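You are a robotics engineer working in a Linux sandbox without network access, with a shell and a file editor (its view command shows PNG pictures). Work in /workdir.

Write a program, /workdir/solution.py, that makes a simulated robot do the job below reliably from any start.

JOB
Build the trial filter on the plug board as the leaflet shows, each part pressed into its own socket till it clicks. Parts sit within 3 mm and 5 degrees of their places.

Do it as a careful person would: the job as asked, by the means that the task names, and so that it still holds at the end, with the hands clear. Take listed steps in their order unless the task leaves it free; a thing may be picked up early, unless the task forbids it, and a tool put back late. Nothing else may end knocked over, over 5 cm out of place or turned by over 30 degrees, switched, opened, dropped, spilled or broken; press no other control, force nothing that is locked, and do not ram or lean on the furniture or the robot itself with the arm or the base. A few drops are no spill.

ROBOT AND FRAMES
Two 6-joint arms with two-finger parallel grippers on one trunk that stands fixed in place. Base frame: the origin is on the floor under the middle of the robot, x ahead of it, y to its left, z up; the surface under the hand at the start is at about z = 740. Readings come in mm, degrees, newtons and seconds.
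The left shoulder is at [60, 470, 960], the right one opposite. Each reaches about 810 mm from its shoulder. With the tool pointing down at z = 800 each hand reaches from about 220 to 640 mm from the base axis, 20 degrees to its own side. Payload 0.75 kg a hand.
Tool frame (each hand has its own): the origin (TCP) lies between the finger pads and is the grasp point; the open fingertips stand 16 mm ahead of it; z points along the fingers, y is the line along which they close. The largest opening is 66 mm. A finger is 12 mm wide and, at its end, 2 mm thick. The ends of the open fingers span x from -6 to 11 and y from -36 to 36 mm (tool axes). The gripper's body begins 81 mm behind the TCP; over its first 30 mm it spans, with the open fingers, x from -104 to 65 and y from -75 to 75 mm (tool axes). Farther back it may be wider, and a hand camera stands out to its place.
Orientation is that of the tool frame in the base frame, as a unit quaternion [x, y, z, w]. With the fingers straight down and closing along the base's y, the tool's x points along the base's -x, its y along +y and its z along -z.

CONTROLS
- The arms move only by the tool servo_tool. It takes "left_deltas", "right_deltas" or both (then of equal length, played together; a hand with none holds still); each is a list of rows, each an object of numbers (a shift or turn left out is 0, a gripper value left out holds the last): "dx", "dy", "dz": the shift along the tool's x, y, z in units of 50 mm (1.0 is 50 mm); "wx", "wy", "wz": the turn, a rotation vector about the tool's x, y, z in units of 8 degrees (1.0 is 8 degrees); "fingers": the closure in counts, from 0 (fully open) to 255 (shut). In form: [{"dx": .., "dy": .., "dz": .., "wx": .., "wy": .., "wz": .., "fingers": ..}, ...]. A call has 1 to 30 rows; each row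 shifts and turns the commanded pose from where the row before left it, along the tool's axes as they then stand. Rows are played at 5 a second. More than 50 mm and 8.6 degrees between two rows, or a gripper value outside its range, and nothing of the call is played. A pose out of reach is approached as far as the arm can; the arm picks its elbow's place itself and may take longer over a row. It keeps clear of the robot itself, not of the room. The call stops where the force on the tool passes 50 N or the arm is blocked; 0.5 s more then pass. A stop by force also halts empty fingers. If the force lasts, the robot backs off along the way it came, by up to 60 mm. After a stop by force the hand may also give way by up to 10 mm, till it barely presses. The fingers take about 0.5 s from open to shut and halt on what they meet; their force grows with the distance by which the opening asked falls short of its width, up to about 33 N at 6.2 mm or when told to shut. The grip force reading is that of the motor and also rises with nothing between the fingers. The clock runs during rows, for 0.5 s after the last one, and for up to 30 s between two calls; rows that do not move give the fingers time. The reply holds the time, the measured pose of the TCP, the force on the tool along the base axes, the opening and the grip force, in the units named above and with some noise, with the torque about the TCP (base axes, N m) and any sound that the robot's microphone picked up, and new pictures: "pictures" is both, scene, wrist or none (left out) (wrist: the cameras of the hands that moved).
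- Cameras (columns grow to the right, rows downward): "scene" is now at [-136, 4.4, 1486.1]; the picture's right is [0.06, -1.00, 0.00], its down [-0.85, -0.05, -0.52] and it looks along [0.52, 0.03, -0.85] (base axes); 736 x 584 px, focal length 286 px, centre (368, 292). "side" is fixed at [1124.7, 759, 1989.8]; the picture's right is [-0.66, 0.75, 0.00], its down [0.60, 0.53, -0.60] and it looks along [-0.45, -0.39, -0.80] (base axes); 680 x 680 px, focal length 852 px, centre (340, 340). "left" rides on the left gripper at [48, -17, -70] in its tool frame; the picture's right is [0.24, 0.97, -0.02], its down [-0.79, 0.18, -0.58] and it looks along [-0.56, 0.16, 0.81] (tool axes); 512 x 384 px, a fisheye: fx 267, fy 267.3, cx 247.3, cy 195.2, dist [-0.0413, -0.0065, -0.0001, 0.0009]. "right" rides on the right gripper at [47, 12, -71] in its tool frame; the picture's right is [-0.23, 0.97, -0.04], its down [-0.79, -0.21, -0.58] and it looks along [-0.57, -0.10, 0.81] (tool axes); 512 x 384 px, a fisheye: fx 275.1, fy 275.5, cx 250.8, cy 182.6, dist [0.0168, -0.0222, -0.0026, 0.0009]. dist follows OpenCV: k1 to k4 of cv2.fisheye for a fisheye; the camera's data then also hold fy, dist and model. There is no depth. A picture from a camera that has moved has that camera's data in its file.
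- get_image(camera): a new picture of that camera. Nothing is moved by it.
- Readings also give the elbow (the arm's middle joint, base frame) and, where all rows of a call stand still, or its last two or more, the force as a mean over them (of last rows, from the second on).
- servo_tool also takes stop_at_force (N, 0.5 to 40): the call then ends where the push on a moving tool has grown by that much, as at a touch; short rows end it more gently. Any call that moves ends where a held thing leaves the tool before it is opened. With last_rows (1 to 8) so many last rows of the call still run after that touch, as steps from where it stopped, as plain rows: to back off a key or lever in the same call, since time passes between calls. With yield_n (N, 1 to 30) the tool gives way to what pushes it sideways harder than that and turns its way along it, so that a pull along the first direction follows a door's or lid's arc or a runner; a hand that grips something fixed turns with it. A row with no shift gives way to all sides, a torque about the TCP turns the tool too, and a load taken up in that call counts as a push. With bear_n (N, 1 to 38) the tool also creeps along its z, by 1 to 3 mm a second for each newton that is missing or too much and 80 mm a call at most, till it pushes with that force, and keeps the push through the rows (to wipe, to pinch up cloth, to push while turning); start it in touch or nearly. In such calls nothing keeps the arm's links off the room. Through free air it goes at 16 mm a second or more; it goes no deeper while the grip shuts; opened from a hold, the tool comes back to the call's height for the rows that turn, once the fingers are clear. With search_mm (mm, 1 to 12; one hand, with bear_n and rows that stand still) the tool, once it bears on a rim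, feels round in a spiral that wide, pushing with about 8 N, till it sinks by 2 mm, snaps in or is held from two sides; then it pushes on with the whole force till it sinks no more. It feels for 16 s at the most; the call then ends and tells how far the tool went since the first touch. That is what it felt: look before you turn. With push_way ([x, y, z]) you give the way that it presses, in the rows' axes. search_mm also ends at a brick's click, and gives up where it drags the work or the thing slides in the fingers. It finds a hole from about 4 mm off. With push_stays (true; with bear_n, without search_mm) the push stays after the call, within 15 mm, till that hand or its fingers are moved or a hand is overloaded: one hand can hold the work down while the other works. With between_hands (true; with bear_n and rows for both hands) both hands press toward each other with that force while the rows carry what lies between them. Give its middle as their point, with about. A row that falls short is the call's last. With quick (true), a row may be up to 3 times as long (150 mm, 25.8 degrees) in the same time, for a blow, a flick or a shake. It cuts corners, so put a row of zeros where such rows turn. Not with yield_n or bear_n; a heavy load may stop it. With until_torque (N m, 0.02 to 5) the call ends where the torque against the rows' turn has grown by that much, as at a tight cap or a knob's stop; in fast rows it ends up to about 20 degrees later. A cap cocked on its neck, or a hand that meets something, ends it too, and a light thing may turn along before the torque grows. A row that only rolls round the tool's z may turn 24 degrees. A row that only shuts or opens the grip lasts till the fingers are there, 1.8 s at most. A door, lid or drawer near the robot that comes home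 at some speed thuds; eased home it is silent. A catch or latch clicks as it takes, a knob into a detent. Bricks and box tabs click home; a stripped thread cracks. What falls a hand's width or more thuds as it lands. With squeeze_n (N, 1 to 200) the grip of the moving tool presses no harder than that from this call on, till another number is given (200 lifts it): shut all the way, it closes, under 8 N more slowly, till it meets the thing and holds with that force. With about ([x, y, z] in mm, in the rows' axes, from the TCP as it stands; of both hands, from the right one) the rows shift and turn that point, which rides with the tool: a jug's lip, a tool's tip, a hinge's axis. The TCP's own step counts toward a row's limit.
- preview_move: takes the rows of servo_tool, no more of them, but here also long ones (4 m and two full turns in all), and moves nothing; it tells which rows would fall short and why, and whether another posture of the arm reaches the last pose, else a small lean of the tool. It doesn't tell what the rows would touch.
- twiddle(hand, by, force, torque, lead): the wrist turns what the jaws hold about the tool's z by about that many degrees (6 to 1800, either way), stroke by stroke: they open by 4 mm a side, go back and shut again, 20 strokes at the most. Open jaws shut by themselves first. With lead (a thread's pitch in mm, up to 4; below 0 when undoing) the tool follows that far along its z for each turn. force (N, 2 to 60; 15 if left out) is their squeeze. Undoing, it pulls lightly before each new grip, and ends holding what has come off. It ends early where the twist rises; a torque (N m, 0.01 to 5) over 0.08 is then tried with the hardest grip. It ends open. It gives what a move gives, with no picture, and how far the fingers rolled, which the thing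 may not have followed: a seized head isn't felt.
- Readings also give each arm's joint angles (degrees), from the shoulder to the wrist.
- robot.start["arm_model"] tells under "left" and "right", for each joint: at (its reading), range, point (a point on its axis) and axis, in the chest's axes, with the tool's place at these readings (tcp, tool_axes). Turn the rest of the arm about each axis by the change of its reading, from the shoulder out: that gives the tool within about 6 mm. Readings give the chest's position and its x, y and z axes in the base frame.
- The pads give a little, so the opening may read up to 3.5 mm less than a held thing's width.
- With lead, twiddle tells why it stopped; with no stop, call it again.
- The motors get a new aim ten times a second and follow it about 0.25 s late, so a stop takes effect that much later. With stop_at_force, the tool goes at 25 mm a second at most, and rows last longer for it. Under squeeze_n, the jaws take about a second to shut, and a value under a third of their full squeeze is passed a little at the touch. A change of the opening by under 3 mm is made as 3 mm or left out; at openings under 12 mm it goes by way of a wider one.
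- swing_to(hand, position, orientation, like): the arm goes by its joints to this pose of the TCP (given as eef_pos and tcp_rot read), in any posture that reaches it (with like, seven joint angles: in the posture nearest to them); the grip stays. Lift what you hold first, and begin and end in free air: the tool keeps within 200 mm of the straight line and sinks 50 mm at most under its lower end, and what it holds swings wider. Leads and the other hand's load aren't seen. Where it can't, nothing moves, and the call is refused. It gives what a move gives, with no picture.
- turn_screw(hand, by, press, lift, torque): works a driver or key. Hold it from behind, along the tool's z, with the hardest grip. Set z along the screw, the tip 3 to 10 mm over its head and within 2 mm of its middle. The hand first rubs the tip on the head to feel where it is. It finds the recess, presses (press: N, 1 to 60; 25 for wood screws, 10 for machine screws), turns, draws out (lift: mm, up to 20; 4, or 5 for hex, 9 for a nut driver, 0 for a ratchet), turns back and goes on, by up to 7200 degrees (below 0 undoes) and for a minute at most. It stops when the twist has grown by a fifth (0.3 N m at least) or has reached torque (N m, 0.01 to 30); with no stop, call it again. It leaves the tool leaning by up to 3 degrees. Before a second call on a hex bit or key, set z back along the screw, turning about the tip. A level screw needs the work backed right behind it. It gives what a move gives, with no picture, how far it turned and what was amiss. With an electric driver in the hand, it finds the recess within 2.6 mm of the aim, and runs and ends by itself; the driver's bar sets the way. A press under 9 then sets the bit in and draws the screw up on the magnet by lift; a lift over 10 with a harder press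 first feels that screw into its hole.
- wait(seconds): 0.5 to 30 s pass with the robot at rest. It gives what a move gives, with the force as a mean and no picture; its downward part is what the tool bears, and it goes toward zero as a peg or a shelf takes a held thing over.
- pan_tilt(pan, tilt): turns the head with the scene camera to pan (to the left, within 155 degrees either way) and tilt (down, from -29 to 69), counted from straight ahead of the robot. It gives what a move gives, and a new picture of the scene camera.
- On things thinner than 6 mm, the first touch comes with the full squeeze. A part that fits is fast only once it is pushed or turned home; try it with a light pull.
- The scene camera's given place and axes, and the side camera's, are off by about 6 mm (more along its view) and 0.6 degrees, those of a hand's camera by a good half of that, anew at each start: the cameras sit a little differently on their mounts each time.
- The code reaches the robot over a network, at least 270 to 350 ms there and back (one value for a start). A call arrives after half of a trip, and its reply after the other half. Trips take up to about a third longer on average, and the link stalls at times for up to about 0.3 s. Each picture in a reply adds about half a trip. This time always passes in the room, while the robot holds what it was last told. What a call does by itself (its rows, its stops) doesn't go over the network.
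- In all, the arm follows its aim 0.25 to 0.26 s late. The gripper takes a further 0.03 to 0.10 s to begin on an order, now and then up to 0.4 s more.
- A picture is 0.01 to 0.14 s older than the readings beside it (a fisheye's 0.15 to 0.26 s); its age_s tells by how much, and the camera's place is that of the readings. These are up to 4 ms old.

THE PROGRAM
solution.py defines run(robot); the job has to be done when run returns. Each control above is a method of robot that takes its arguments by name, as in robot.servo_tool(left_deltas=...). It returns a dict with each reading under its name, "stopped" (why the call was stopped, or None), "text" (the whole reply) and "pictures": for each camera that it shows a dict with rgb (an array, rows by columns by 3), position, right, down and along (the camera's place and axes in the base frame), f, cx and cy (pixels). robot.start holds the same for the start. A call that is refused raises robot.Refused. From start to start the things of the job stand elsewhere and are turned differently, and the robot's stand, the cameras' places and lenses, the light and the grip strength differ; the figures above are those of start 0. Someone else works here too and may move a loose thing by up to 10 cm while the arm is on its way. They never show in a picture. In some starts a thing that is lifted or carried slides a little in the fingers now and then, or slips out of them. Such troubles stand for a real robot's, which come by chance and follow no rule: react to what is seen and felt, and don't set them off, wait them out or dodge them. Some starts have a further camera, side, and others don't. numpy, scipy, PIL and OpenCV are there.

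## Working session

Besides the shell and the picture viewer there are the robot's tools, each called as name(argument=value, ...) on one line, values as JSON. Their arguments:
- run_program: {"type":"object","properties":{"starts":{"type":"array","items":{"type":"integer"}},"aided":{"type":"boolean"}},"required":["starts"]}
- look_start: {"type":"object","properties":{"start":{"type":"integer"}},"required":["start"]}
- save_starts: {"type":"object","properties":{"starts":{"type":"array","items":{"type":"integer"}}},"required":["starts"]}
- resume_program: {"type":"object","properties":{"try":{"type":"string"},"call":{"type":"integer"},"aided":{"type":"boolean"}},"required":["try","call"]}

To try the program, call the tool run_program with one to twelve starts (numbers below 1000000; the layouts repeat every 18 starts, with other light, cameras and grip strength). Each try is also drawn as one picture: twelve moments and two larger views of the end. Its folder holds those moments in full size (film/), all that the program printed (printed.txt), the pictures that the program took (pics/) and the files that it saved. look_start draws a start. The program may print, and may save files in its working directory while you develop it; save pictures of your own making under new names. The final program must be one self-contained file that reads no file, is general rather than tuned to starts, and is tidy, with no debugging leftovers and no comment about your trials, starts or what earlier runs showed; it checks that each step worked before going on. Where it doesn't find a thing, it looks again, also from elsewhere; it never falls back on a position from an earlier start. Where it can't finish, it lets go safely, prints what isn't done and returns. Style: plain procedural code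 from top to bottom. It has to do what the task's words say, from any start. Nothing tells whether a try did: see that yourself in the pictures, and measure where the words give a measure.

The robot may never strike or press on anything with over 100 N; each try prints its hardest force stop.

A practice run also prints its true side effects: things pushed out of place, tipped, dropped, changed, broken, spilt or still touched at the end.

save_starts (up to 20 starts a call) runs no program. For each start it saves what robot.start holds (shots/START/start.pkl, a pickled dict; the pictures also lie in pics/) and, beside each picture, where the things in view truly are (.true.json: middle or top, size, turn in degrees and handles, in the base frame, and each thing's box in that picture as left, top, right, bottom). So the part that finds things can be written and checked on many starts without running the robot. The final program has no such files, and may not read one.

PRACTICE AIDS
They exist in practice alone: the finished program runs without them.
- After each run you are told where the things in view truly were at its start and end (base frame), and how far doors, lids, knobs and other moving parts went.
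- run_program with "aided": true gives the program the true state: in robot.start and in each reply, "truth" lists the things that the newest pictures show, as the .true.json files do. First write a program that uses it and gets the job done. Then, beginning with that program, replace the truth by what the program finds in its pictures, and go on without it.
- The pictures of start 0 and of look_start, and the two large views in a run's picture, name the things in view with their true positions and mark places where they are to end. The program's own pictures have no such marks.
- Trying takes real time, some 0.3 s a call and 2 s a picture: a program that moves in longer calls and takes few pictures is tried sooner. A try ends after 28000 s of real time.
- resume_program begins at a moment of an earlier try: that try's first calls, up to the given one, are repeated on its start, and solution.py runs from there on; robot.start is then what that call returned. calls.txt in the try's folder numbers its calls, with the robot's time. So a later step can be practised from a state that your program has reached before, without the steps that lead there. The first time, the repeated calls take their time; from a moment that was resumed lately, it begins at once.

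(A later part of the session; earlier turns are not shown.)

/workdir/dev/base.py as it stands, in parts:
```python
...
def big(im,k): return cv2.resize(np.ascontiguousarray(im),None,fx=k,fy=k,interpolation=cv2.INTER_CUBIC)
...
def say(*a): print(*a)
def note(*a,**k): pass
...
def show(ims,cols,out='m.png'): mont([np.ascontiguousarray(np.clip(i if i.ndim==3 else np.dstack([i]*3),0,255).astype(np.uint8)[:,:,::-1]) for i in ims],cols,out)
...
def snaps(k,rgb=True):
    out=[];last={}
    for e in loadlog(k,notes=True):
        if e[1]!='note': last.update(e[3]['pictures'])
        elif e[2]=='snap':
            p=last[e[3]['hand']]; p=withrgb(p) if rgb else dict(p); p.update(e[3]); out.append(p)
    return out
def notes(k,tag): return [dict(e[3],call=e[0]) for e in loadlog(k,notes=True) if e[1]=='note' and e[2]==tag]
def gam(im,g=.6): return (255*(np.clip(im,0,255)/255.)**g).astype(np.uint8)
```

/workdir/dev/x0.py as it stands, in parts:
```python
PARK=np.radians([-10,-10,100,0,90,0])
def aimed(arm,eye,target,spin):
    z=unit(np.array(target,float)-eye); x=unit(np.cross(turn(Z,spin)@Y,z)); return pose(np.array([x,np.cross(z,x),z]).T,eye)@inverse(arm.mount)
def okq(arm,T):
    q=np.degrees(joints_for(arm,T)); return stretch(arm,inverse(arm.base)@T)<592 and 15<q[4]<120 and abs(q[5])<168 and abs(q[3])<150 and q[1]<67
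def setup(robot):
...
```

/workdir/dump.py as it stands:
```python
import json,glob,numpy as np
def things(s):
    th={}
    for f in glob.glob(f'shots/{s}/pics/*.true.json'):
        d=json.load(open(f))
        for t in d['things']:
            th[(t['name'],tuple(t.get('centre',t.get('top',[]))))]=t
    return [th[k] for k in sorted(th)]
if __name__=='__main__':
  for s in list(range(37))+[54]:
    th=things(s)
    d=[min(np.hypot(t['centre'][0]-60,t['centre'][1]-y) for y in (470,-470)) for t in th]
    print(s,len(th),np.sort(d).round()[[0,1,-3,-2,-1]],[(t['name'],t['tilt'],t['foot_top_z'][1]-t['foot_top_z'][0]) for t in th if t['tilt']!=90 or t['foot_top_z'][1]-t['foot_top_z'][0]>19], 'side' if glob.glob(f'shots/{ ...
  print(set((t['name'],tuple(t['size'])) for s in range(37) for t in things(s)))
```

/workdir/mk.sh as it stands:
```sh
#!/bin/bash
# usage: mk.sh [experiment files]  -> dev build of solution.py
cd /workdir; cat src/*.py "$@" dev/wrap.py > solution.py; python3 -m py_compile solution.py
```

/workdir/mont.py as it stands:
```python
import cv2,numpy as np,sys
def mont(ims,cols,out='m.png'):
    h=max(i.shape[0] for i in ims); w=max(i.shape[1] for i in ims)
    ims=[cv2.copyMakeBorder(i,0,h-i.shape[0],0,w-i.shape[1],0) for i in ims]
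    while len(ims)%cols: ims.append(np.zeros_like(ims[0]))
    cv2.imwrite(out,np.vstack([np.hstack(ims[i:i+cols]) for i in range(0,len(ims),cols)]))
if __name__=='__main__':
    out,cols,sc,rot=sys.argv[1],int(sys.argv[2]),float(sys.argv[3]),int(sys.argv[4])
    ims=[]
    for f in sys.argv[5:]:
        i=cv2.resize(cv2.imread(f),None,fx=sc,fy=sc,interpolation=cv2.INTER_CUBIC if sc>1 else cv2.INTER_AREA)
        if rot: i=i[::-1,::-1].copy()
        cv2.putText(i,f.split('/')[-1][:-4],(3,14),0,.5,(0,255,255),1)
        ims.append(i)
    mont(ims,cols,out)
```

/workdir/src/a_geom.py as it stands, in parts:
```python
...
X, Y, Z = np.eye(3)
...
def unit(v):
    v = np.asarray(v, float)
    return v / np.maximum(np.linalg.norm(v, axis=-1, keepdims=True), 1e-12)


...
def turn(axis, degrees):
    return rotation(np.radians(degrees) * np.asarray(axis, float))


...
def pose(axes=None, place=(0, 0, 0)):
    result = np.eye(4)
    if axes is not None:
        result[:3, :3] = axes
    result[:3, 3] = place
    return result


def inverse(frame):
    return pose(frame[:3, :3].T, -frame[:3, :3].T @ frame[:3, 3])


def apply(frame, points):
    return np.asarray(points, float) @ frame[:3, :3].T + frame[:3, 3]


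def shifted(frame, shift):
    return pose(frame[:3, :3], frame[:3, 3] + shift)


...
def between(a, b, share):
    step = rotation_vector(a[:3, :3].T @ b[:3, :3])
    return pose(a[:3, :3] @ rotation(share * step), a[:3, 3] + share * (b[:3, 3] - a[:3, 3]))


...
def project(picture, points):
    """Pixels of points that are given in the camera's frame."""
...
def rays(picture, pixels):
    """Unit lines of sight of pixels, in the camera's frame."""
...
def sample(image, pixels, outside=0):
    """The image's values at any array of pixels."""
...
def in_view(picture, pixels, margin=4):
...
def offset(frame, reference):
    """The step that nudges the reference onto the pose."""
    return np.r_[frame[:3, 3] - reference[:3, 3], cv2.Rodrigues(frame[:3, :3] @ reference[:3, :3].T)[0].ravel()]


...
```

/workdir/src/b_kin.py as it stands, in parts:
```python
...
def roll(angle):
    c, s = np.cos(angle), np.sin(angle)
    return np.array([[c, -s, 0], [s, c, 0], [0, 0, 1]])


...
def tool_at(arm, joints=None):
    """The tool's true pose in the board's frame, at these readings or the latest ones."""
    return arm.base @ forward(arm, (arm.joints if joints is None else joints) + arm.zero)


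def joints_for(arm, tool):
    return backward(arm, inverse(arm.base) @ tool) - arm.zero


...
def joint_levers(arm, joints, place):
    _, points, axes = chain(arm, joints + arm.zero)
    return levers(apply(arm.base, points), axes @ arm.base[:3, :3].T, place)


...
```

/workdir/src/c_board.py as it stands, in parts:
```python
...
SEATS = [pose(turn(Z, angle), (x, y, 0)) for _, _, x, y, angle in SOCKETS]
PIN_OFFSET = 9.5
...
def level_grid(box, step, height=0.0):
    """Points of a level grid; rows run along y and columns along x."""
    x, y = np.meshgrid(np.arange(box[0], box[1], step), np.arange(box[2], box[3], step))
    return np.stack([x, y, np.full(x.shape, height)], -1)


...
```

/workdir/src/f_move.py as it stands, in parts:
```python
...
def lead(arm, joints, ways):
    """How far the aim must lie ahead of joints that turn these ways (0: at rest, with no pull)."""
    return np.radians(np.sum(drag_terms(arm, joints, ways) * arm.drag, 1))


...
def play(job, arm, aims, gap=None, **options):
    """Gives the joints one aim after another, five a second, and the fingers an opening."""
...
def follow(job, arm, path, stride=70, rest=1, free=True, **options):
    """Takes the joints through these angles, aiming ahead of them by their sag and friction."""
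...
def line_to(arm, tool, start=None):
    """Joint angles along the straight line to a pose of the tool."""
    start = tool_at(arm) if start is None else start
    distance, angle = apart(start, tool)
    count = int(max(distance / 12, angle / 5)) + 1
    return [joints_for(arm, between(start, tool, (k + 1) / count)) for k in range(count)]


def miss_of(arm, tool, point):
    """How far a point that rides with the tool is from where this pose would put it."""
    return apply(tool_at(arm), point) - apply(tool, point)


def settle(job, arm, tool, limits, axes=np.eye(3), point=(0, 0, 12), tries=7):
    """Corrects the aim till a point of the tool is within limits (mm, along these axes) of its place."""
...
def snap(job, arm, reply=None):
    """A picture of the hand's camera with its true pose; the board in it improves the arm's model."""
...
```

View /workdir/m.png

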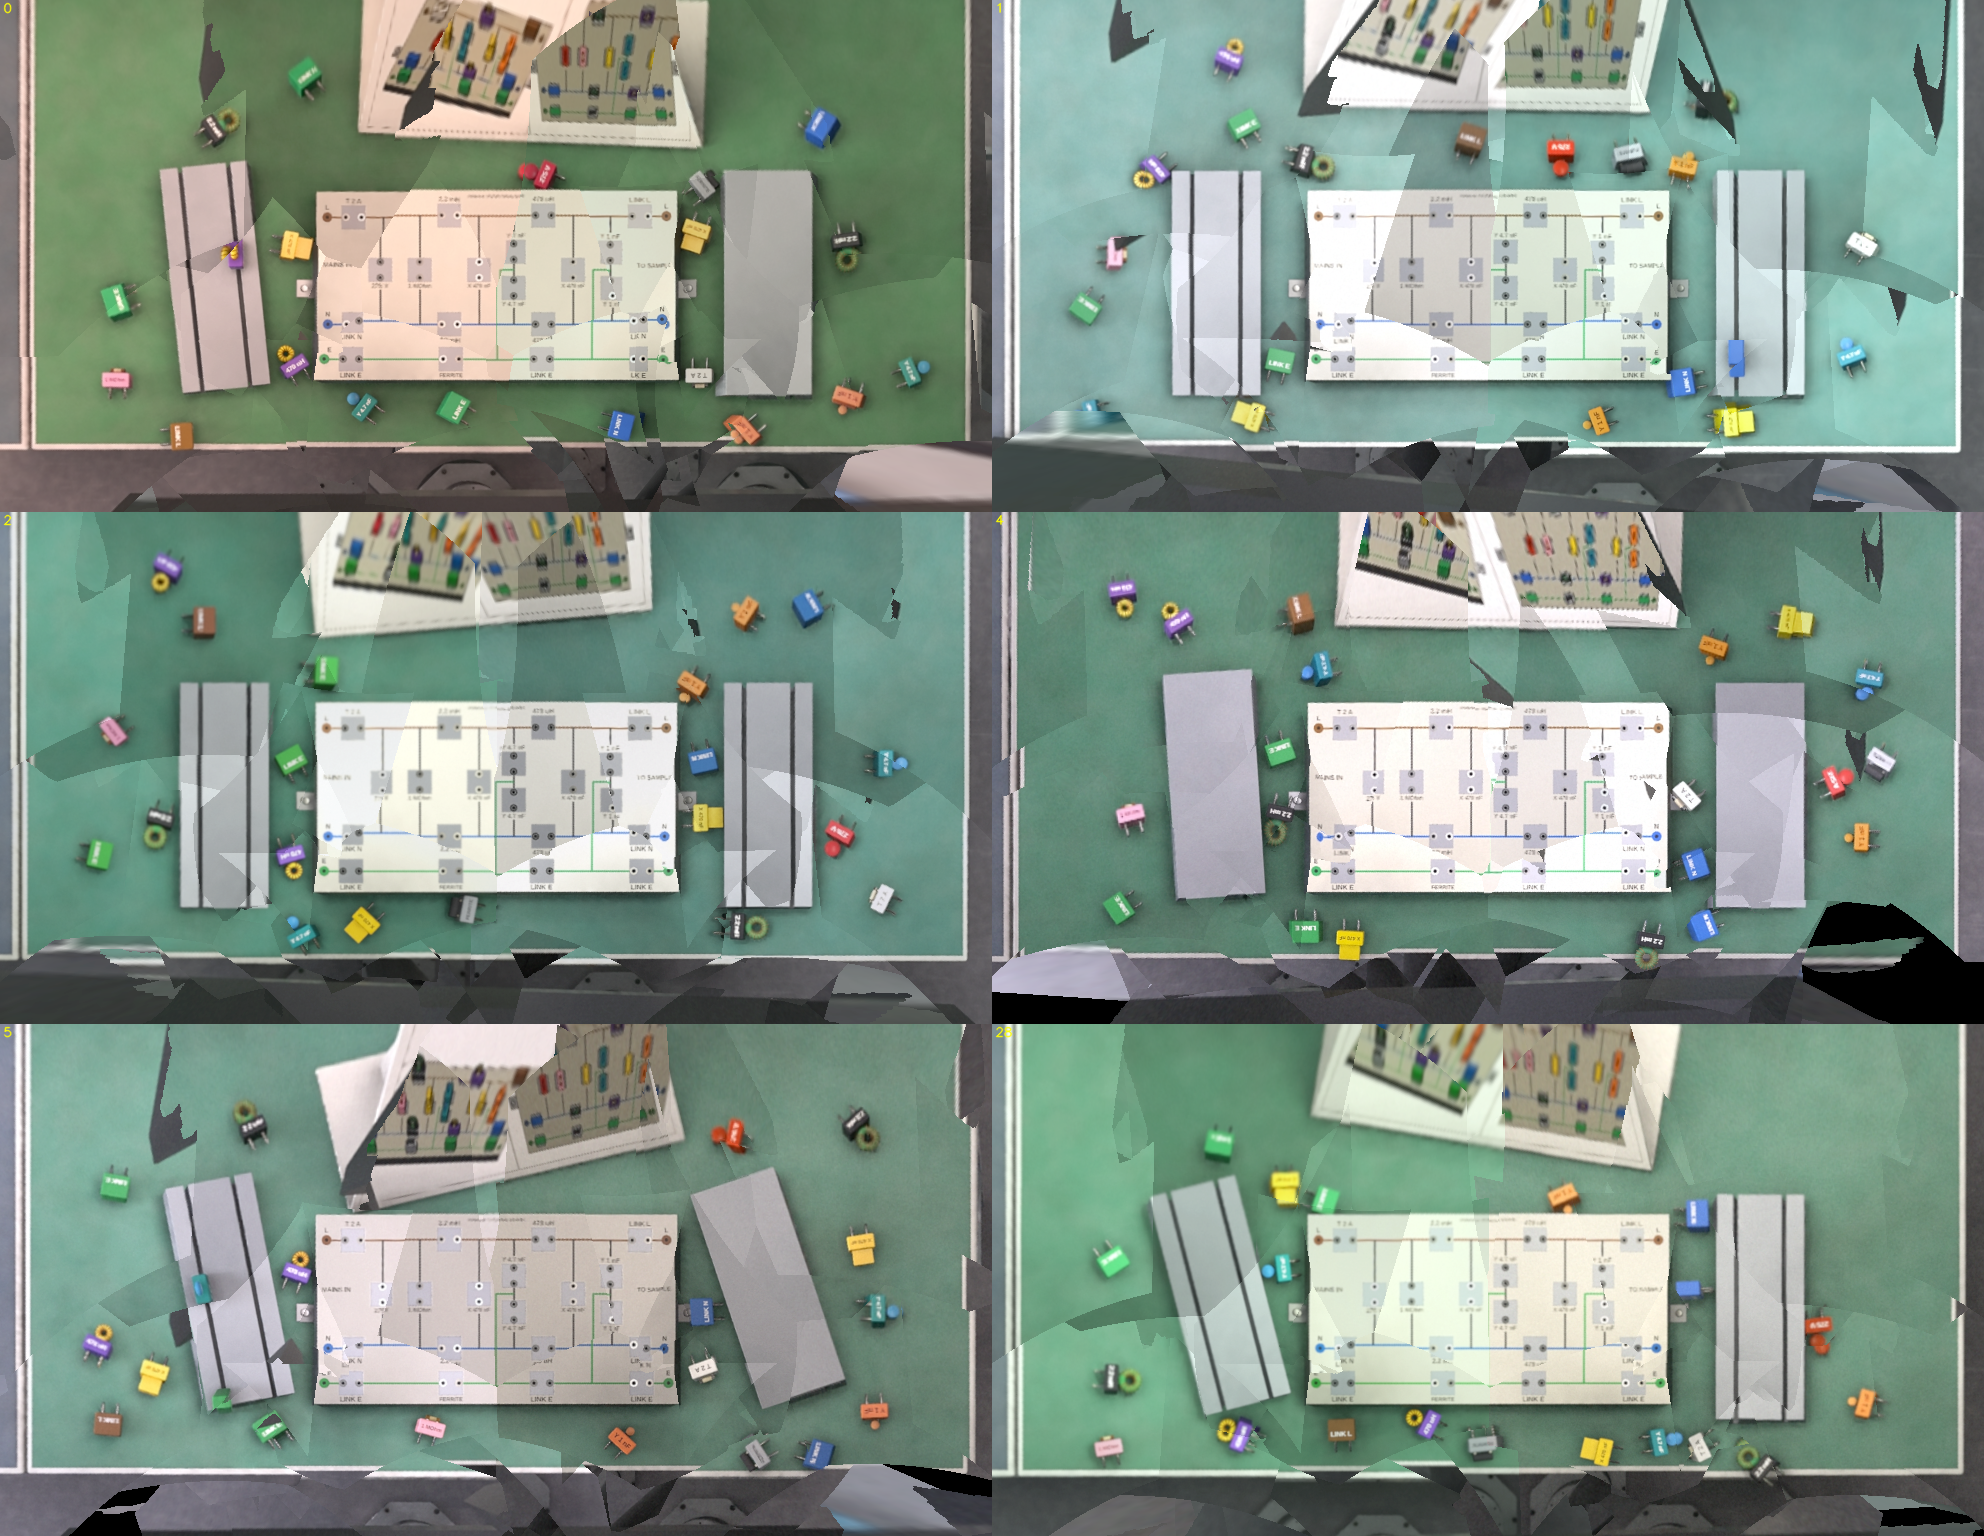

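```bash
cd /workdir && cat > dev/t13.py <<'E'
from base import *
S=snaps((10,0))[-4:]
ims=[]
for p in S:
    T=p['tools'][0]; c=apply(inverse(T),p['pose'][:3,3]); print(c,p['matches'],p['gaps'])
    ims.append(big(gam(p['rgb'],.6),1.6))
show(ims,2)
E
python3 dev/t13.py
```

```text
[-160.54  -85.93  -80.09] 193 [33.9, 65.9]
[-245.96 -134.61 -150.54] 222 [33.9, 65.9]
[-87.42 157.15 -77.69] 186 [33.9, 65.9]
[-134.68  247.05 -147.94] 220 [33.9, 65.9]
```

View /workdir/m.png

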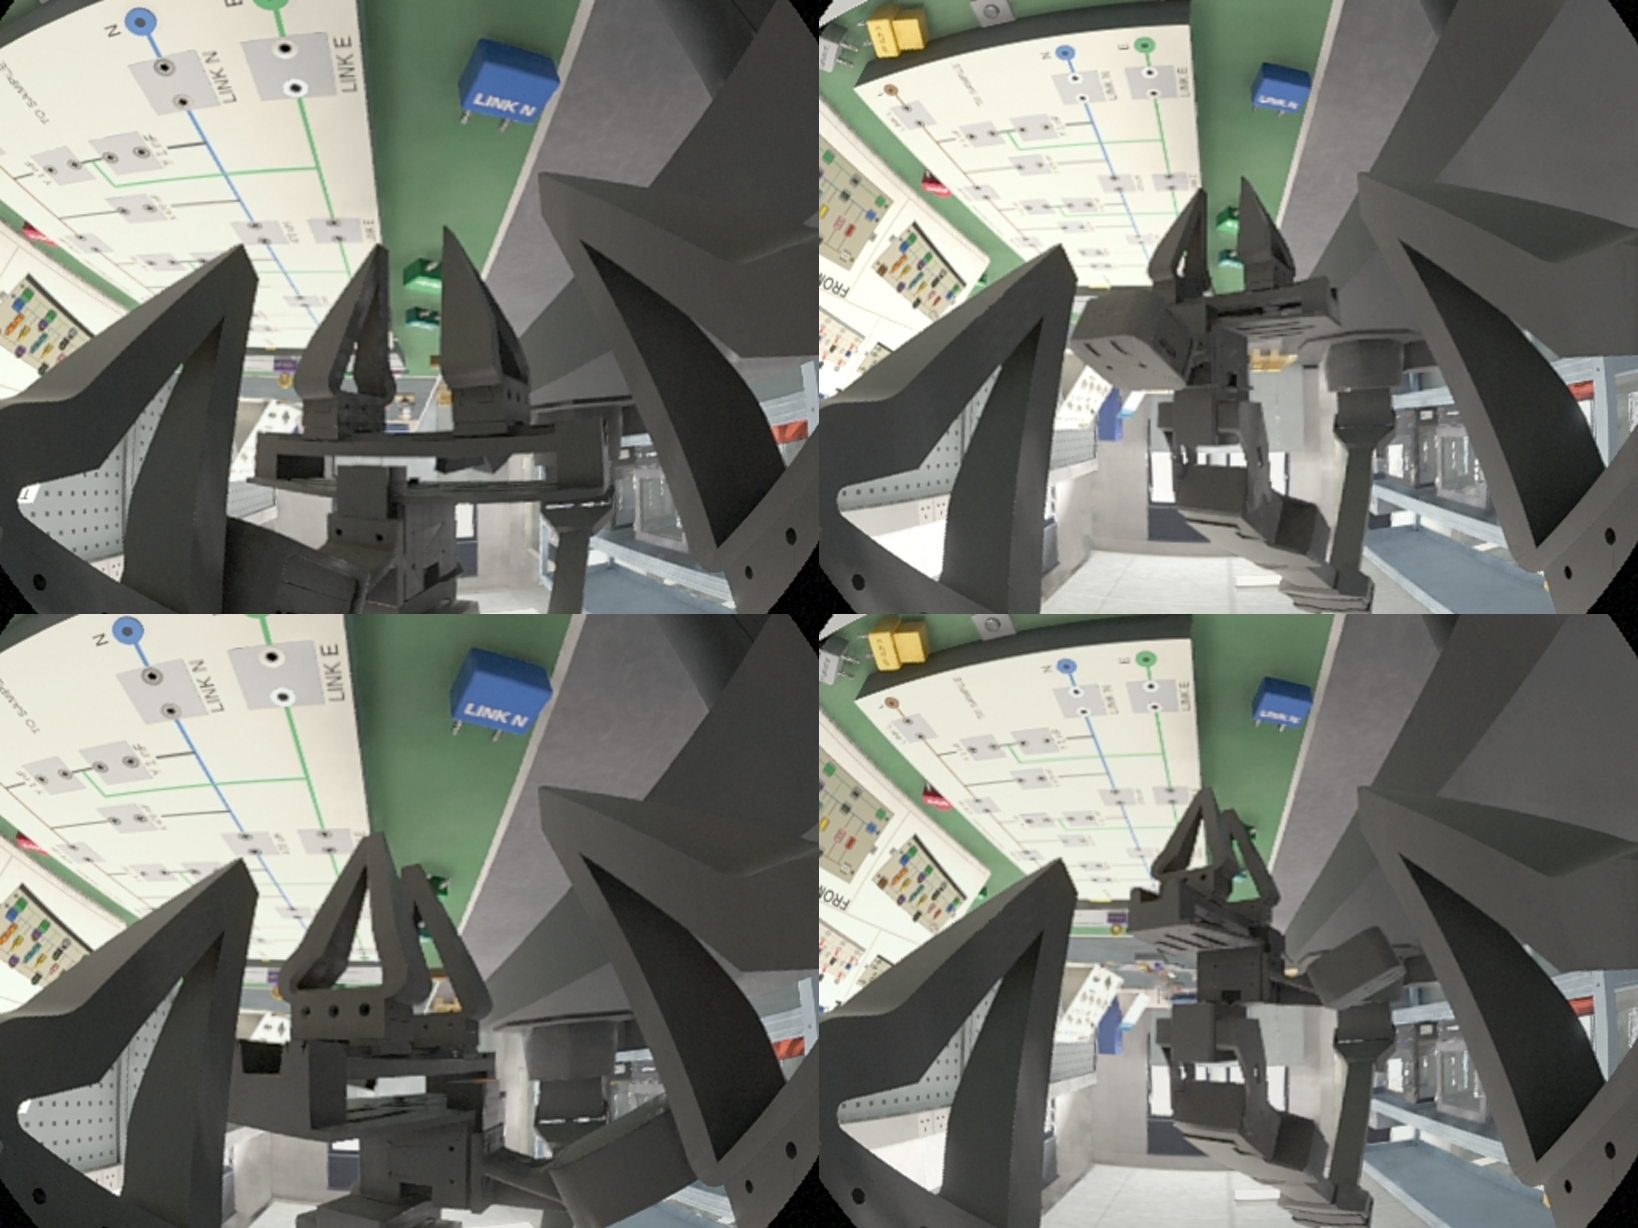

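```bash
cd /workdir && cat > dev/t13.py <<'E'
from base import *
S=snaps((10,0))[-4:]
ims=[]
def rings(sec,g,s):
    return [np.array([[x0,s*(g+y0),z],[x1,s*(g+y0),z],[x1,s*(g+y1),z],[x0,s*(g+y1),z]]) for z,x0,x1,y0,y1 in sec]
F=[(16,-3,4,0,2),(-46,-11,33,0,27),(-56,-11,33,0,29),(-78,-8,29,5,29)]
for p in S:
    T=p['tools'][0]; V=inverse(p['pose'])@T
    # virtual upright pinhole
    eye=apply(inverse(T),p['pose'][:3,3]); far=np.linalg.norm(eye)>250
    z=unit(np.array([0,0,-90 if far else -40])-eye); x=unit(np.cross(Z,z)); C=pose(np.array([x,np.cross(z,x),z]).T,eye)
    q=dict(f=620 if far else 720,cx=350,cy=270); px=np.stack(np.meshgrid(np.arange(700),np.arange(540)),-1)
    im=gam(sample(p['rgb'],project(p,rays(q,px)@(V@C)[:3,:3].T)),.55).copy()
    def draw(rs,col):
        R=[project(q,apply(inverse(C),r)).astype(np.int32) for r in rs]
        cv2.polylines(im,R,True,col,1); cv2.polylines(im,list(np.ascontiguousarray(np.array(R).transpose(1,0,2))),False,col,1)
    for s in (1,-1): draw(rings(F,17,s),(255,255,0))
    draw(rings([(-81,-12,50,-75,75),(-108,-12,50,-75,75)],0,1),(255,0,0))
    draw(rings([(-96,-104,-55,-24,24),(-150,-104,-55,-24,24)],0,1),(0,255,255))
    draw(rings([(-108,-25,25,-25,25),(-200,-25,25,-25,25)],0,1),(255,0,255))
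    ims.append(im)
show(ims,2)
E
python3 dev/t13.py
```

```text
(no output)
```

View /workdir/m.png

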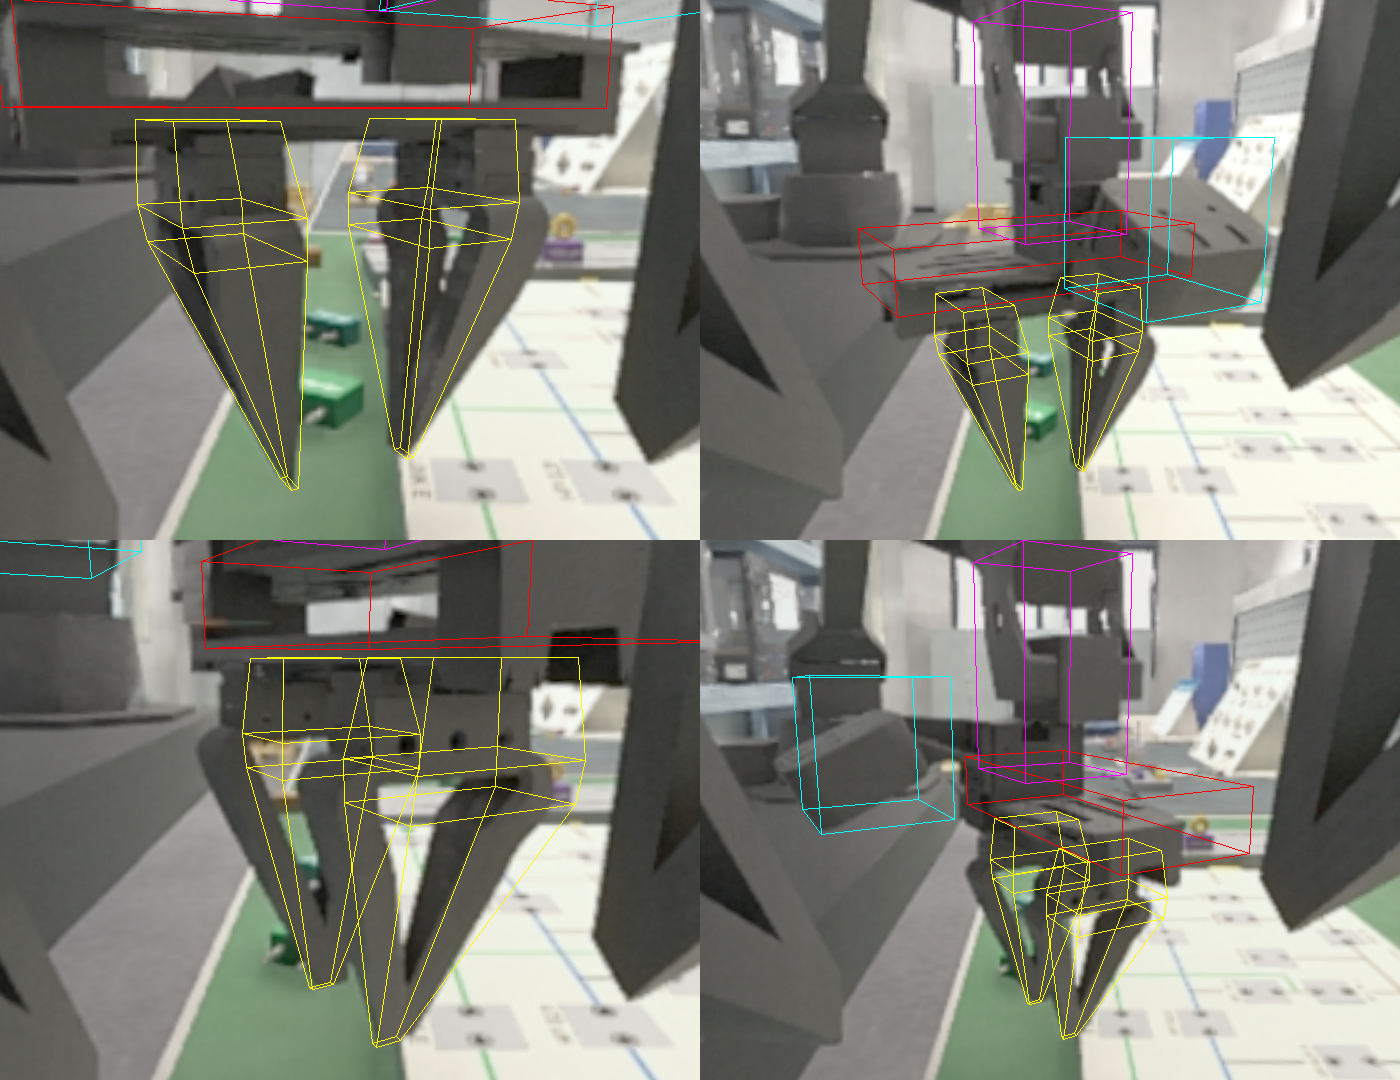

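```bash
cd /workdir && cat > src/d_parts.py <<'E'


# ---------------------------------------------------------------- the shapes of parts and fingers

TABLE = -25.0
WIDTH, THICKNESS, PIN_LENGTH = 34.0, 17.0, 15.0


def block(x, y, z):
    """The corners of a box with these spans."""
    return np.array([(a, b, c) for a in x for b in y for c in z], float)


def disc(diameter, thickness, top):
    angles = np.arange(16) * np.pi / 8
    return np.array([(diameter / 2 * np.sin(a), y, top - diameter / 2 * (1 - np.cos(a)))
                     for a in angles for y in (-thickness / 2, thickness / 2)])


def rod(diameter, length, top):
    return disc(diameter, length, top)[:, [1, 0, 2]]


# Part frame: the origin between the pins on the plug's underside, x through the pins, z up.
# For each kind, the height of its plug and the component on top of it.
SHAPES = {
    "fuse": (18, rod(5.5, 20, 25)), "resistor": (18, rod(6, 18, 25)), "ferrite": (18, rod(10, 24.5, 30)),
    "large choke": (18, disc(30, 11, 48.5)), "small choke": (18, disc(21.5, 8, 40)),
    "varistor": (18, disc(20, 4, 40)), "film capacitor": (18, block((-13, 13), (-5, 5), (18, 37))),
    "4.7 nF capacitor": (18, disc(14, 4, 34)), "1 nF capacitor": (18, disc(10, 4, 30)),
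    "line link": (28, None), "neutral link": (28, None), "earth link": (28, None),
}
PINS = [block((x - 1.7, x + 1.7), (-1.5, 1.5), (-PIN_LENGTH, 0)) for x in (-PIN_OFFSET, PIN_OFFSET)]


def plug(kind, grown=0.0):
    x, y = WIDTH / 2 + grown, THICKNESS / 2 + grown
    return block((-x, x), (-y, y), (-grown, SHAPES[kind][0] + grown))


def top_of(kind):
    height, component = SHAPES[kind]
    return height if component is None else component[:, 2].max()


def fingers(gap, grown=0.0):
    """The two fingers as convex solids in the tool's frame."""
    one = np.concatenate([block((-x - grown, x + grown), (gap / 2 - grown, gap / 2 + y + grown), (z,))
                          for z, x, y in ((16 + grown, 3.5, 2), (-50, 22, 28), (-58, 22, 28))])
    return [one, one * (1, -1, 1)]


def silhouette(picture, view, solid):
    """The pixels round a convex solid, in order."""
    points = apply(view, solid)
    ahead = unit(points.mean(0))
    across = unit(np.cross(ahead, X + 0.1 * Y))
    flat = points @ np.array([across, np.cross(ahead, across)]).T / np.maximum(points @ ahead, 0.1)[:, None]
    ring = points[cv2.convexHull(flat.astype(np.float32), returnPoints=False).ravel()]
    fine = np.linspace(ring, np.roll(ring, -1, 0), 8, endpoint=False, axis=1)
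    return project(picture, fine.reshape(-1, 3))


def covered(picture, view, solids):
    """Which pixels show these convex solids."""
    mask = np.zeros(picture["rgb"].shape[:2], np.uint8)
    for solid in solids:
        if apply(view, solid)[:, 2].max() > 0:
            cv2.fillPoly(mask, [np.round(8 * silhouette(picture, view, solid)).astype(np.int32)], 1, shift=3)
    return mask > 0


def clear_view(picture):
    """Which pixels of a hand's picture show something other than its own fingers."""
    height, width = picture["rgb"].shape[:2]
    pixels = np.stack(np.meshgrid(np.arange(width), np.arange(height)), -1)
    own = covered(picture, inverse(picture["pose"]) @ picture["tool"], fingers(picture["gap"], 2))
    return (in_view(picture, pixels, 1) & ~own).astype(np.float32)
E
cat > dev/t14.py <<'E'
from base import *
ims=[]
for s,i in ((0,0),(0,20),(1,3),(2,25),(4,10),(5,27)):
    p=snaps((10,s))[i]; m=clear_view(p); im=gam(p['rgb'],.7)
    im[cv2.morphologyEx(m,cv2.MORPH_GRADIENT,np.ones((2,2)))>0]=(255,0,0); ims.append(im)
show(ims,3)
E
python3 dev/t14.py
```

```text
(no output)
```

View /workdir/m.png

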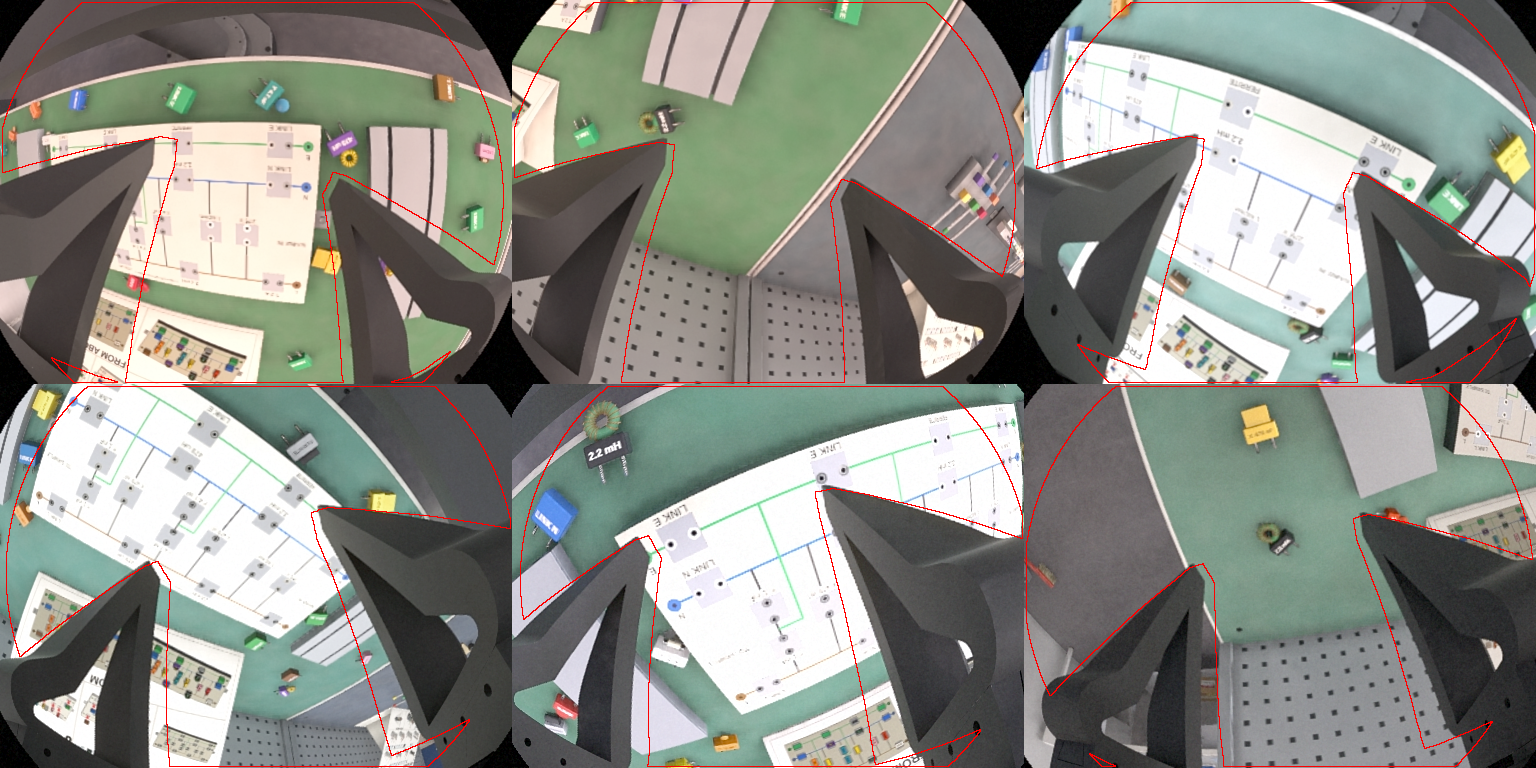

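```bash
cd /workdir && python3 - <<'E'
s=open('src/d_parts.py').read()
s=s.replace('''block((-x - grown, x + grown), (gap / 2 - grown, gap / 2 + y + grown), (z,))
                          for z, x, y in ((16 + grown, 3.5, 2), (-50, 22, 28), (-58, 22, 28))])''','''block((1 - x - grown, 1 + x + grown), (gap / 2, gap / 2 + y + grown), (z,))
                          for z, x, y in ((16 + grown, 4, 2.5), (-50, 22, 28), (-75, 22, 28))])''')
open('src/d_parts.py','w').write(s)
E
cat dump.py | head -30; cat > dev/gt.py <<'E'
from base import *
def lying(x,y,yaw,z=TABLE+8.5):
    d=turn(Z,yaw)@X; return pose(np.array([d,Z,np.cross(d,Z)]).T,(x,y,z))
def truth(k):
    S=snaps(k)[:30]; A=notes(k,'arms')[0]['arms']; B=between(A[0]['base'],A[1]['base'],.5)
    G=level_grid((-620,620,-300,340),1,-8); acc=np.zeros(G.shape); W=np.zeros(G.shape[:2])+1e-9
    for p in S:
        c=apply(inverse(p['pose']),G); px=project(p,c); d=np.linalg.norm(c,axis=-1)
        w=sample(clear_view(p),px)*((p['pose'][2,3]+8)/d**2*300)**4; v=sample(np.log(p['rgb'].astype(np.float32)+10),px)
        m=(w>.01)&(v[...,1]-v[...,0]>.15); v-=np.median(v[m],0)
        acc+=v*w[...,None]; W+=w
    M=(acc/W[...,None]).astype(np.float32); E=np.sqrt(sum((cv2.Sobel(cv2.GaussianBlur(M,(0,0),1),5,*o)**2).sum(2) for o in ((1,0),(0,1)))); E=np.minimum(E,1)
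    T=[]
    for t in things(k[1]):
        kind=t['name'].replace(' plug','')
        if kind not in SHAPES: continue
        P=lying(*t['centre'][:2],t['yaw'],t['centre'][2]) if t.get('tilt',0)>45 else pose(turn(Z,t['yaw']),t['centre'])
        T.append((kind,P@pose(place=(0,0,15-t['size'][2]/2)),t))
    pts=np.concatenate([apply(P,[(x,8.5,z) for x in(-17,17) for z in (3,9,15)]+[(x,8.5,z) for x in (-14,-5,5,14) for z in (0,SHAPES[kind][0])]) for kind,P,t in T if t.get('tilt',0)>45])
    pts=apply(B,pts); best=(0,)
    sh=np.stack(np.meshgrid(np.arange(-15,15,.5),np.arange(-15,15,.5)),-1).reshape(-1,2)
    for a in np.arange(-2,2,.05):
        sc=sample(E,(pts@turn(Z,a).T)[None,:,:2]+sh[:,None]+(620,300)).mean(1)
        if sc.max()>best[0]: best=(sc.max(),a,sh[sc.argmax()])
    C=pose(turn(Z,best[1]),[*best[2],0])@B; out=[]
    for kind,P,t in T:
        Q=C@P; yaw=np.degrees(np.arctan2(Q[1,0],Q[0,0]))
        out.append((kind,lying(*Q[:2,3],yaw) if t.get('tilt',0)>45 else Q,t))
    print(k,best,len(out)); return out
if __name__=='__main__':
    GT=pickle.load(open('dev/gt.pkl','rb')) if os.path.exists('dev/gt.pkl') else {}
    for s in sys.argv[2:]: GT[int(s)]=truth((int(sys.argv[1]),int(s)))
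    pickle.dump(GT,open('dev/gt.pkl','wb'))
E
time python3 dev/gt.py 10 0 1 2 4 5 28; python3 - <<'E'
import sys; sys.path.insert(0,'/workdir/dev')
from base import *
GT=pickle.load(open('dev/gt.pkl','rb'))
for i,(k,P,t) in enumerate(GT[0]): print(i,k,P[:3,3],P[:3,2],P[:3,0] if t.get('tilt',0)<45 else '',t if t.get('tilt',0)<45 else '')
E
```

```text
import json,glob,numpy as np
def things(s):
    th={}
    for f in glob.glob(f'shots/{s}/pics/*.true.json'):
        d=json.load(open(f))
        for t in d['things']:
            th[(t['name'],tuple(t.get('centre',t.get('top',[]))))]=t
    return [th[k] for k in sorted(th)]
if __name__=='__main__':
  for s in list(range(37))+[54]:
    th=things(s)
    d=[min(np.hypot(t['centre'][0]-60,t['centre'][1]-y) for y in (470,-470)) for t in th]
    print(s,len(th),np.sort(d).round()[[0,1,-3,-2,-1]],[(t['name'],t['tilt'],t['foot_top_z'][1]-t['foot_top_z'][0]) for t in th if t['tilt']!=90 or t['foot_top_z'][1]-t['foot_top_z'][0]>19], 'side' if glob.glob(f'shots/{s}/pics/*side.png') else '')
  print(set((t['name'],tuple(t['size'])) for s in range(37) for t in things(s)))
(10, 0) (np.float32(0.94813013), np.float64(0.10000000000000187), array([ 0.5, -6. ])) 16
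(10, 1) (np.float32(0.9039641), np.float64(0.15000000000000213), array([-2. , -5.5])) 16
(10, 2) (np.float32(0.9341208), np.float64(0.10000000000000187), array([-0.5,  2.5])) 16
(10, 4) (np.float32(0.94719714), np.float64(0.7000000000000024), array([-5.5, -3.5])) 16
(10, 5) (np.float32(0.9456088), np.float64(0.7000000000000024), array([ -6.5, -11. ])) 16
(10, 28) (np.float32(0.90653175), np.float64(-0.04999999999999827), array([-0.5,  2. ])) 16
0 earth link [ -38.84 -177.88  -16.5 ] [-0.88  0.48  0.  ]  
1 earth link [-464.53  -32.28  -16.5 ] [-0.95 -0.31  0.  ]  
2 earth link [-231.07  237.9   -16.5 ] [-0.62  0.79  0.  ]  
3 ferrite [250.2  103.03 -16.5 ] [ 0.79  0.62 -0.  ]  
4 film capacitor [-266.6    35.07  -16.5 ] [ 0.98 -0.19  0.  ]  
5 film capacitor [252.56  62.11 -16.5 ] [-0.31 -0.95  0.  ]  
6 fuse [ 253.4  -121.35  -16.5 ] [ 0. -1.  0.]  
7 large choke [435.81  48.73 -16.5 ] [ 0.14 -0.99  0.  ]  
8 large choke [-360.08  175.34  -16.5 ] [ 0.83  0.56 -0.  ]  
9 line link [-407.98 -207.55  -16.5 ] [ 1.    0.05 -0.  ]  
10 neutral link [ 143.19 -190.92  -16.5 ] [ 0.97 -0.24  0.  ]  
11 neutral link [393.36 192.09 -16.5 ] [ 0.87 -0.5   0.  ]  
12 resistor [-477.66 -144.3   -16.5 ] [ 0.02  1.   -0.  ]  
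13 small choke [-246.97 -125.6   -16.5 ] [-0.53  0.85  0.  ]  
14 small choke [-324.78   17.91   -5.44] [0. 0. 1.] [ 0.02 -1.    0.  ] {'name': 'small choke', 'centre': [468.0, 473.0, 774.0], 'size': [34.0, 17.0, 55.0], 'yaw': -179.0, 'tilt': 0, 'foot_top_z': [746.0, 802.0], 'box': [395, 202, 413, 223]}
15 varistor [ 68.42 118.13 -16.5 ] [-0.91  0.42  0.  ]  
real	0m15.396s
user	0m16.371s
sys	0m0.683s
```

```bash
cd /workdir
cat > dev/x1.py <<'E'
import pickle
KP=np.array([43,265,227,10.4,37,10.4])*1000
def grasp(alpha,side,cam,zc,depth):
    a=np.radians(alpha); z=-(np.cos(a)*Z+side*np.sin(a)*Y); x=cam*(side*np.cos(a)*Y-np.sin(a)*Z)
    return pose(np.array([x,np.cross(z,x),z]).T,zc*Z+(depth-16)*z-x)
def push(job,a,tool,point,forces,rows=3,**kw):
    q=joints_for(a,tool); J=joint_levers(a,q,apply(tool,point))[:3]; aims=[]
    for F in forces:
        aims.append(q+lead(a,q,np.zeros(6))+J.T@F/KP)
    aims=list(np.concatenate([np.linspace(p,r,rows+1)[1:] for p,r in zip([a.aim]+aims,aims)]))
    r=play(job,a,aims+aims[-1:]*2,**kw); a.ways=np.zeros(6)
    say('  push',forces[-1],'miss',miss_of(a,tool,point),'rot',np.degrees(offset(tool_at(a),tool)[3:]),'F',a.force,'gap',a.gap,r.get('sound'),np.degrees(a.aim-a.joints)); note('push',hand=a.name,aim=a.aim,q=a.joints)
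    return r
def go(job,a,T,**kw):
    say('go',a.name,np.degrees(joints_for(a,T)),okq(a,T)); return follow(job,a,[joints_for(a,T)],**kw)
def lin(job,a,T,stride=25,**kw): return follow(job,a,line_to(a,T),stride=stride,**kw)
def grip(job,a,gap,**kw):
    r=play(job,a,[a.aim],gap=gap,**kw); say('grip',a.gap,r[a.name+'_grasp_force'],r['text'][-80:] if r['stopped'] else ''); return r
def back(T,d): return T@pose(place=-d*Z)
def pick(job,a,T,away=None):
    snap(job,a,go(job,a,back(T,60),gap=46,rest=2,pictures='wrist')); lin(job,a,back(T,22)); settle(job,a,back(T,22),[1,1,1.5]); snap(job,a,lin(job,a,T,rest=2,pictures='wrist')); say('at',miss_of(a,T,(0,0,12)))
    grip(job,a,0); say('shut',miss_of(a,T,(0,0,12))); held=tool_at(a); snap(job,a,lin(job,a,shifted(T,70*Z),rest=2,pictures='wrist')); return held
E
cat > dev/e8.py <<'E'
def run(robot):
    job=setup(robot); L,R=job.arms; GT=pickle.load(open('/workdir/dev/gt.pkl','rb'))[0]
    P=GT[14][1]; G=grasp(20,-1,1,9,5.5); T=P@G
    go(job,L,back(T,130)); G=inverse(P)@pick(job,L,T); G[0,3]=0; tip=apply(inverse(G),(0,0,-15)); S=SEATS[6]
    go(job,L,shifted(S@G,80*Z))
    go(job,R,aimed(R,np.array([215,-90,75]),[60,-66,45],90))
    for off in ((3,0),(0,3),(0,-3),(2,0),(0,2),(0,-2),(1,0),(0,0)):
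        T=shifted(S@G,[*off,15]); lin(job,L,shifted(T,4*Z)); settle(job,L,shifted(T,4*Z),[.5,.5,1.5],point=tip); say('OFF',off)
        if off in((3,0),(0,0)): snap(job,L); snap(job,R)
        lin(job,L,shifted(T,-1*Z),free=False); say('down',miss_of(L,T,tip))
        for f in (3,6): push(job,L,T,tip,[-f*Z])
        snap(job,R)
        if off!=(0,0): lin(job,L,shifted(T,14*Z),free=False); say('up',miss_of(L,T,tip))
    for f in (10,14,18,22,26,30,35): r=push(job,L,S@G,tip,[-f*Z]); print(r['text'][-300:] if f==35 else '',end='')
    snap(job,R); push(job,L,S@G,tip,[0*Z],rows=6); grip(job,L,42); snap(job,L,lin(job,L,back(S@G,70),rest=2,pictures='wrist')); snap(job,R)
    follow(job,L,[PARK]); follow(job,R,[PARK])
    P=GT[10][1]; G=min([grasp(90,1,c,14,6) for c in (1,-1)],key=lambda G:abs(joints_for(R,P@G)[5]))
    go(job,R,back(P@G,130)); pick(job,R,P@G)
    Q=pose(np.array([X,Z,-Y]).T,(120,-113,8.5)); go(job,R,shifted(Q@G,50*Z)); lin(job,R,shifted(Q@G,-.5*Z),free=False); say('laid',miss_of(R,Q@G,(0,0,12))); grip(job,R,44); snap(job,R,lin(job,R,shifted(Q@G,70*Z),rest=2,pictures='wrist'))
    G=grasp(22,1,1,9,5.5); go(job,R,shifted(back(Q@G,60),90*Z)); G=inverse(Q)@pick(job,R,Q@G); G[0,3]=0; tip=apply(inverse(G),(0,0,-15)); S=SEATS[7]
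    go(job,R,shifted(S@G,90*Z)); go(job,L,aimed(L,np.array([25,-120,95]),[180,-66,45],-90))
    T=shifted(S@G,[1.5,1.5,17]); lin(job,R,T); settle(job,R,T,[.5,.5,1],point=tip); snap(job,R); snap(job,L)
    r=play(job,R,[R.aim]*3,bear_n=30,search_mm=5,push_way=(-Z@T[:3,:3]).tolist()); print(r['text']); say('search',miss_of(R,S@G,tip),np.degrees(offset(tool_at(R),S@G)[3:])); snap(job,R); snap(job,L)
E
./mk.sh dev/x0.py dev/x1.py dev/e8.py;  python3 - <<'E'
import sys; sys.path.insert(0,'/workdir/dev')
from base import *
exec(open('dev/x0.py').read()); exec(open('dev/x1.py').read())
L,R=[SimpleNamespace(**a) for a in notes((10,0),'arms')[0]['arms']]; GT=pickle.load(open('/workdir/dev/gt.pkl','rb'))[0]
def c(a,T): print(a.name,np.degrees(joints_for(a,T)),okq(a,T),T[:3,3],T[:3,0])
G=grasp(20,-1,1,9,5.5); c(L,GT[14][1]@G); c(L,SEATS[6]@G); c(R,aimed(R,np.array([215,-90,75]),[60,-66,45],90))
Q=pose(np.array([X,Z,-Y]).T,(120,-113,8.5))
for k in (1,-1): G=grasp(90,1,k,14,6); c(R,GT[10][1]@G); c(R,Q@G)
G=grasp(22,1,1,9,5.5); c(R,Q@G); c(R,back(Q@G,60)); c(R,SEATS[7]@G); c(L,aimed(L,np.array([25,-120,95]),[180,-66,45],-90))
E
```

```text
left [  -9.41   30.63  106.39   23.82   48.24 -116.77] True [-327.43   17.89   13.77] [-0.94 -0.02 -0.34]
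left [ 57.9   36.68  93.15 -27.81  40.83  75.65] True [ 60.   -68.65  19.21] [ 0.   -0.94 -0.34]
right [  58.98   35.76  104.45 -163.29   16.85   98.07] False [135.29 -74.84  58.38] [ 0.75  0.57 -0.34]
right [ 67.34  45.39  79.28  -2.87  57.36 169.29] False [ 157.75 -194.53   -6.5 ] [-0.97  0.24  0.  ]
right [  62.69   55.84   52.99   -2.82   73.17 -119.38] True [ 120.  -128.    18.5] [0. 1. 0.]
right [ 67.37  45.73  78.6   -2.86  57.7  -10.67] True [ 155.8  -194.05   -6.5 ] [ 0.97 -0.24 -0.  ]
right [62.51 56.1  52.48 -2.82 73.42 60.44] True [ 120.  -126.    18.5] [ 0. -1. -0.]
right [ 81.91  59.66  74.75 -82.1   70.34 -51.35] True [ 120.   -132.11   11.51] [0.   0.37 0.93]
right [ 88.24  55.67  78.11 -77.86  74.96 -50.94] True [ 120.   -187.74   33.98] [0.   0.37 0.93]
right [  48.01   69.     29.24   13.29   98.73 -134.18] False [180.   -62.99  19.11] [ 0.    0.93 -0.37]
left [  64.32   26.33  117.28 -123.7    22.91   61.51] True [ 98.57 -97.25  73.17] [-0.85  0.51 -0.15]
```

```bash
cd /workdir && sed -i 's/S=SEATS\[7\]/S=SEATS[7]@pose(turn(Z,180))/; s/\[215,-90,75\]),\[60,-66,45\]/[245,-110,110]),[60,-66,10]/; s/\[25,-120,95\]),\[180,-66,45\]/[0,-130,120]),[180,-66,10]/' dev/e8.py && ./mk.sh dev/x0.py dev/x1.py dev/e8.py
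```

```text
(no output)
```

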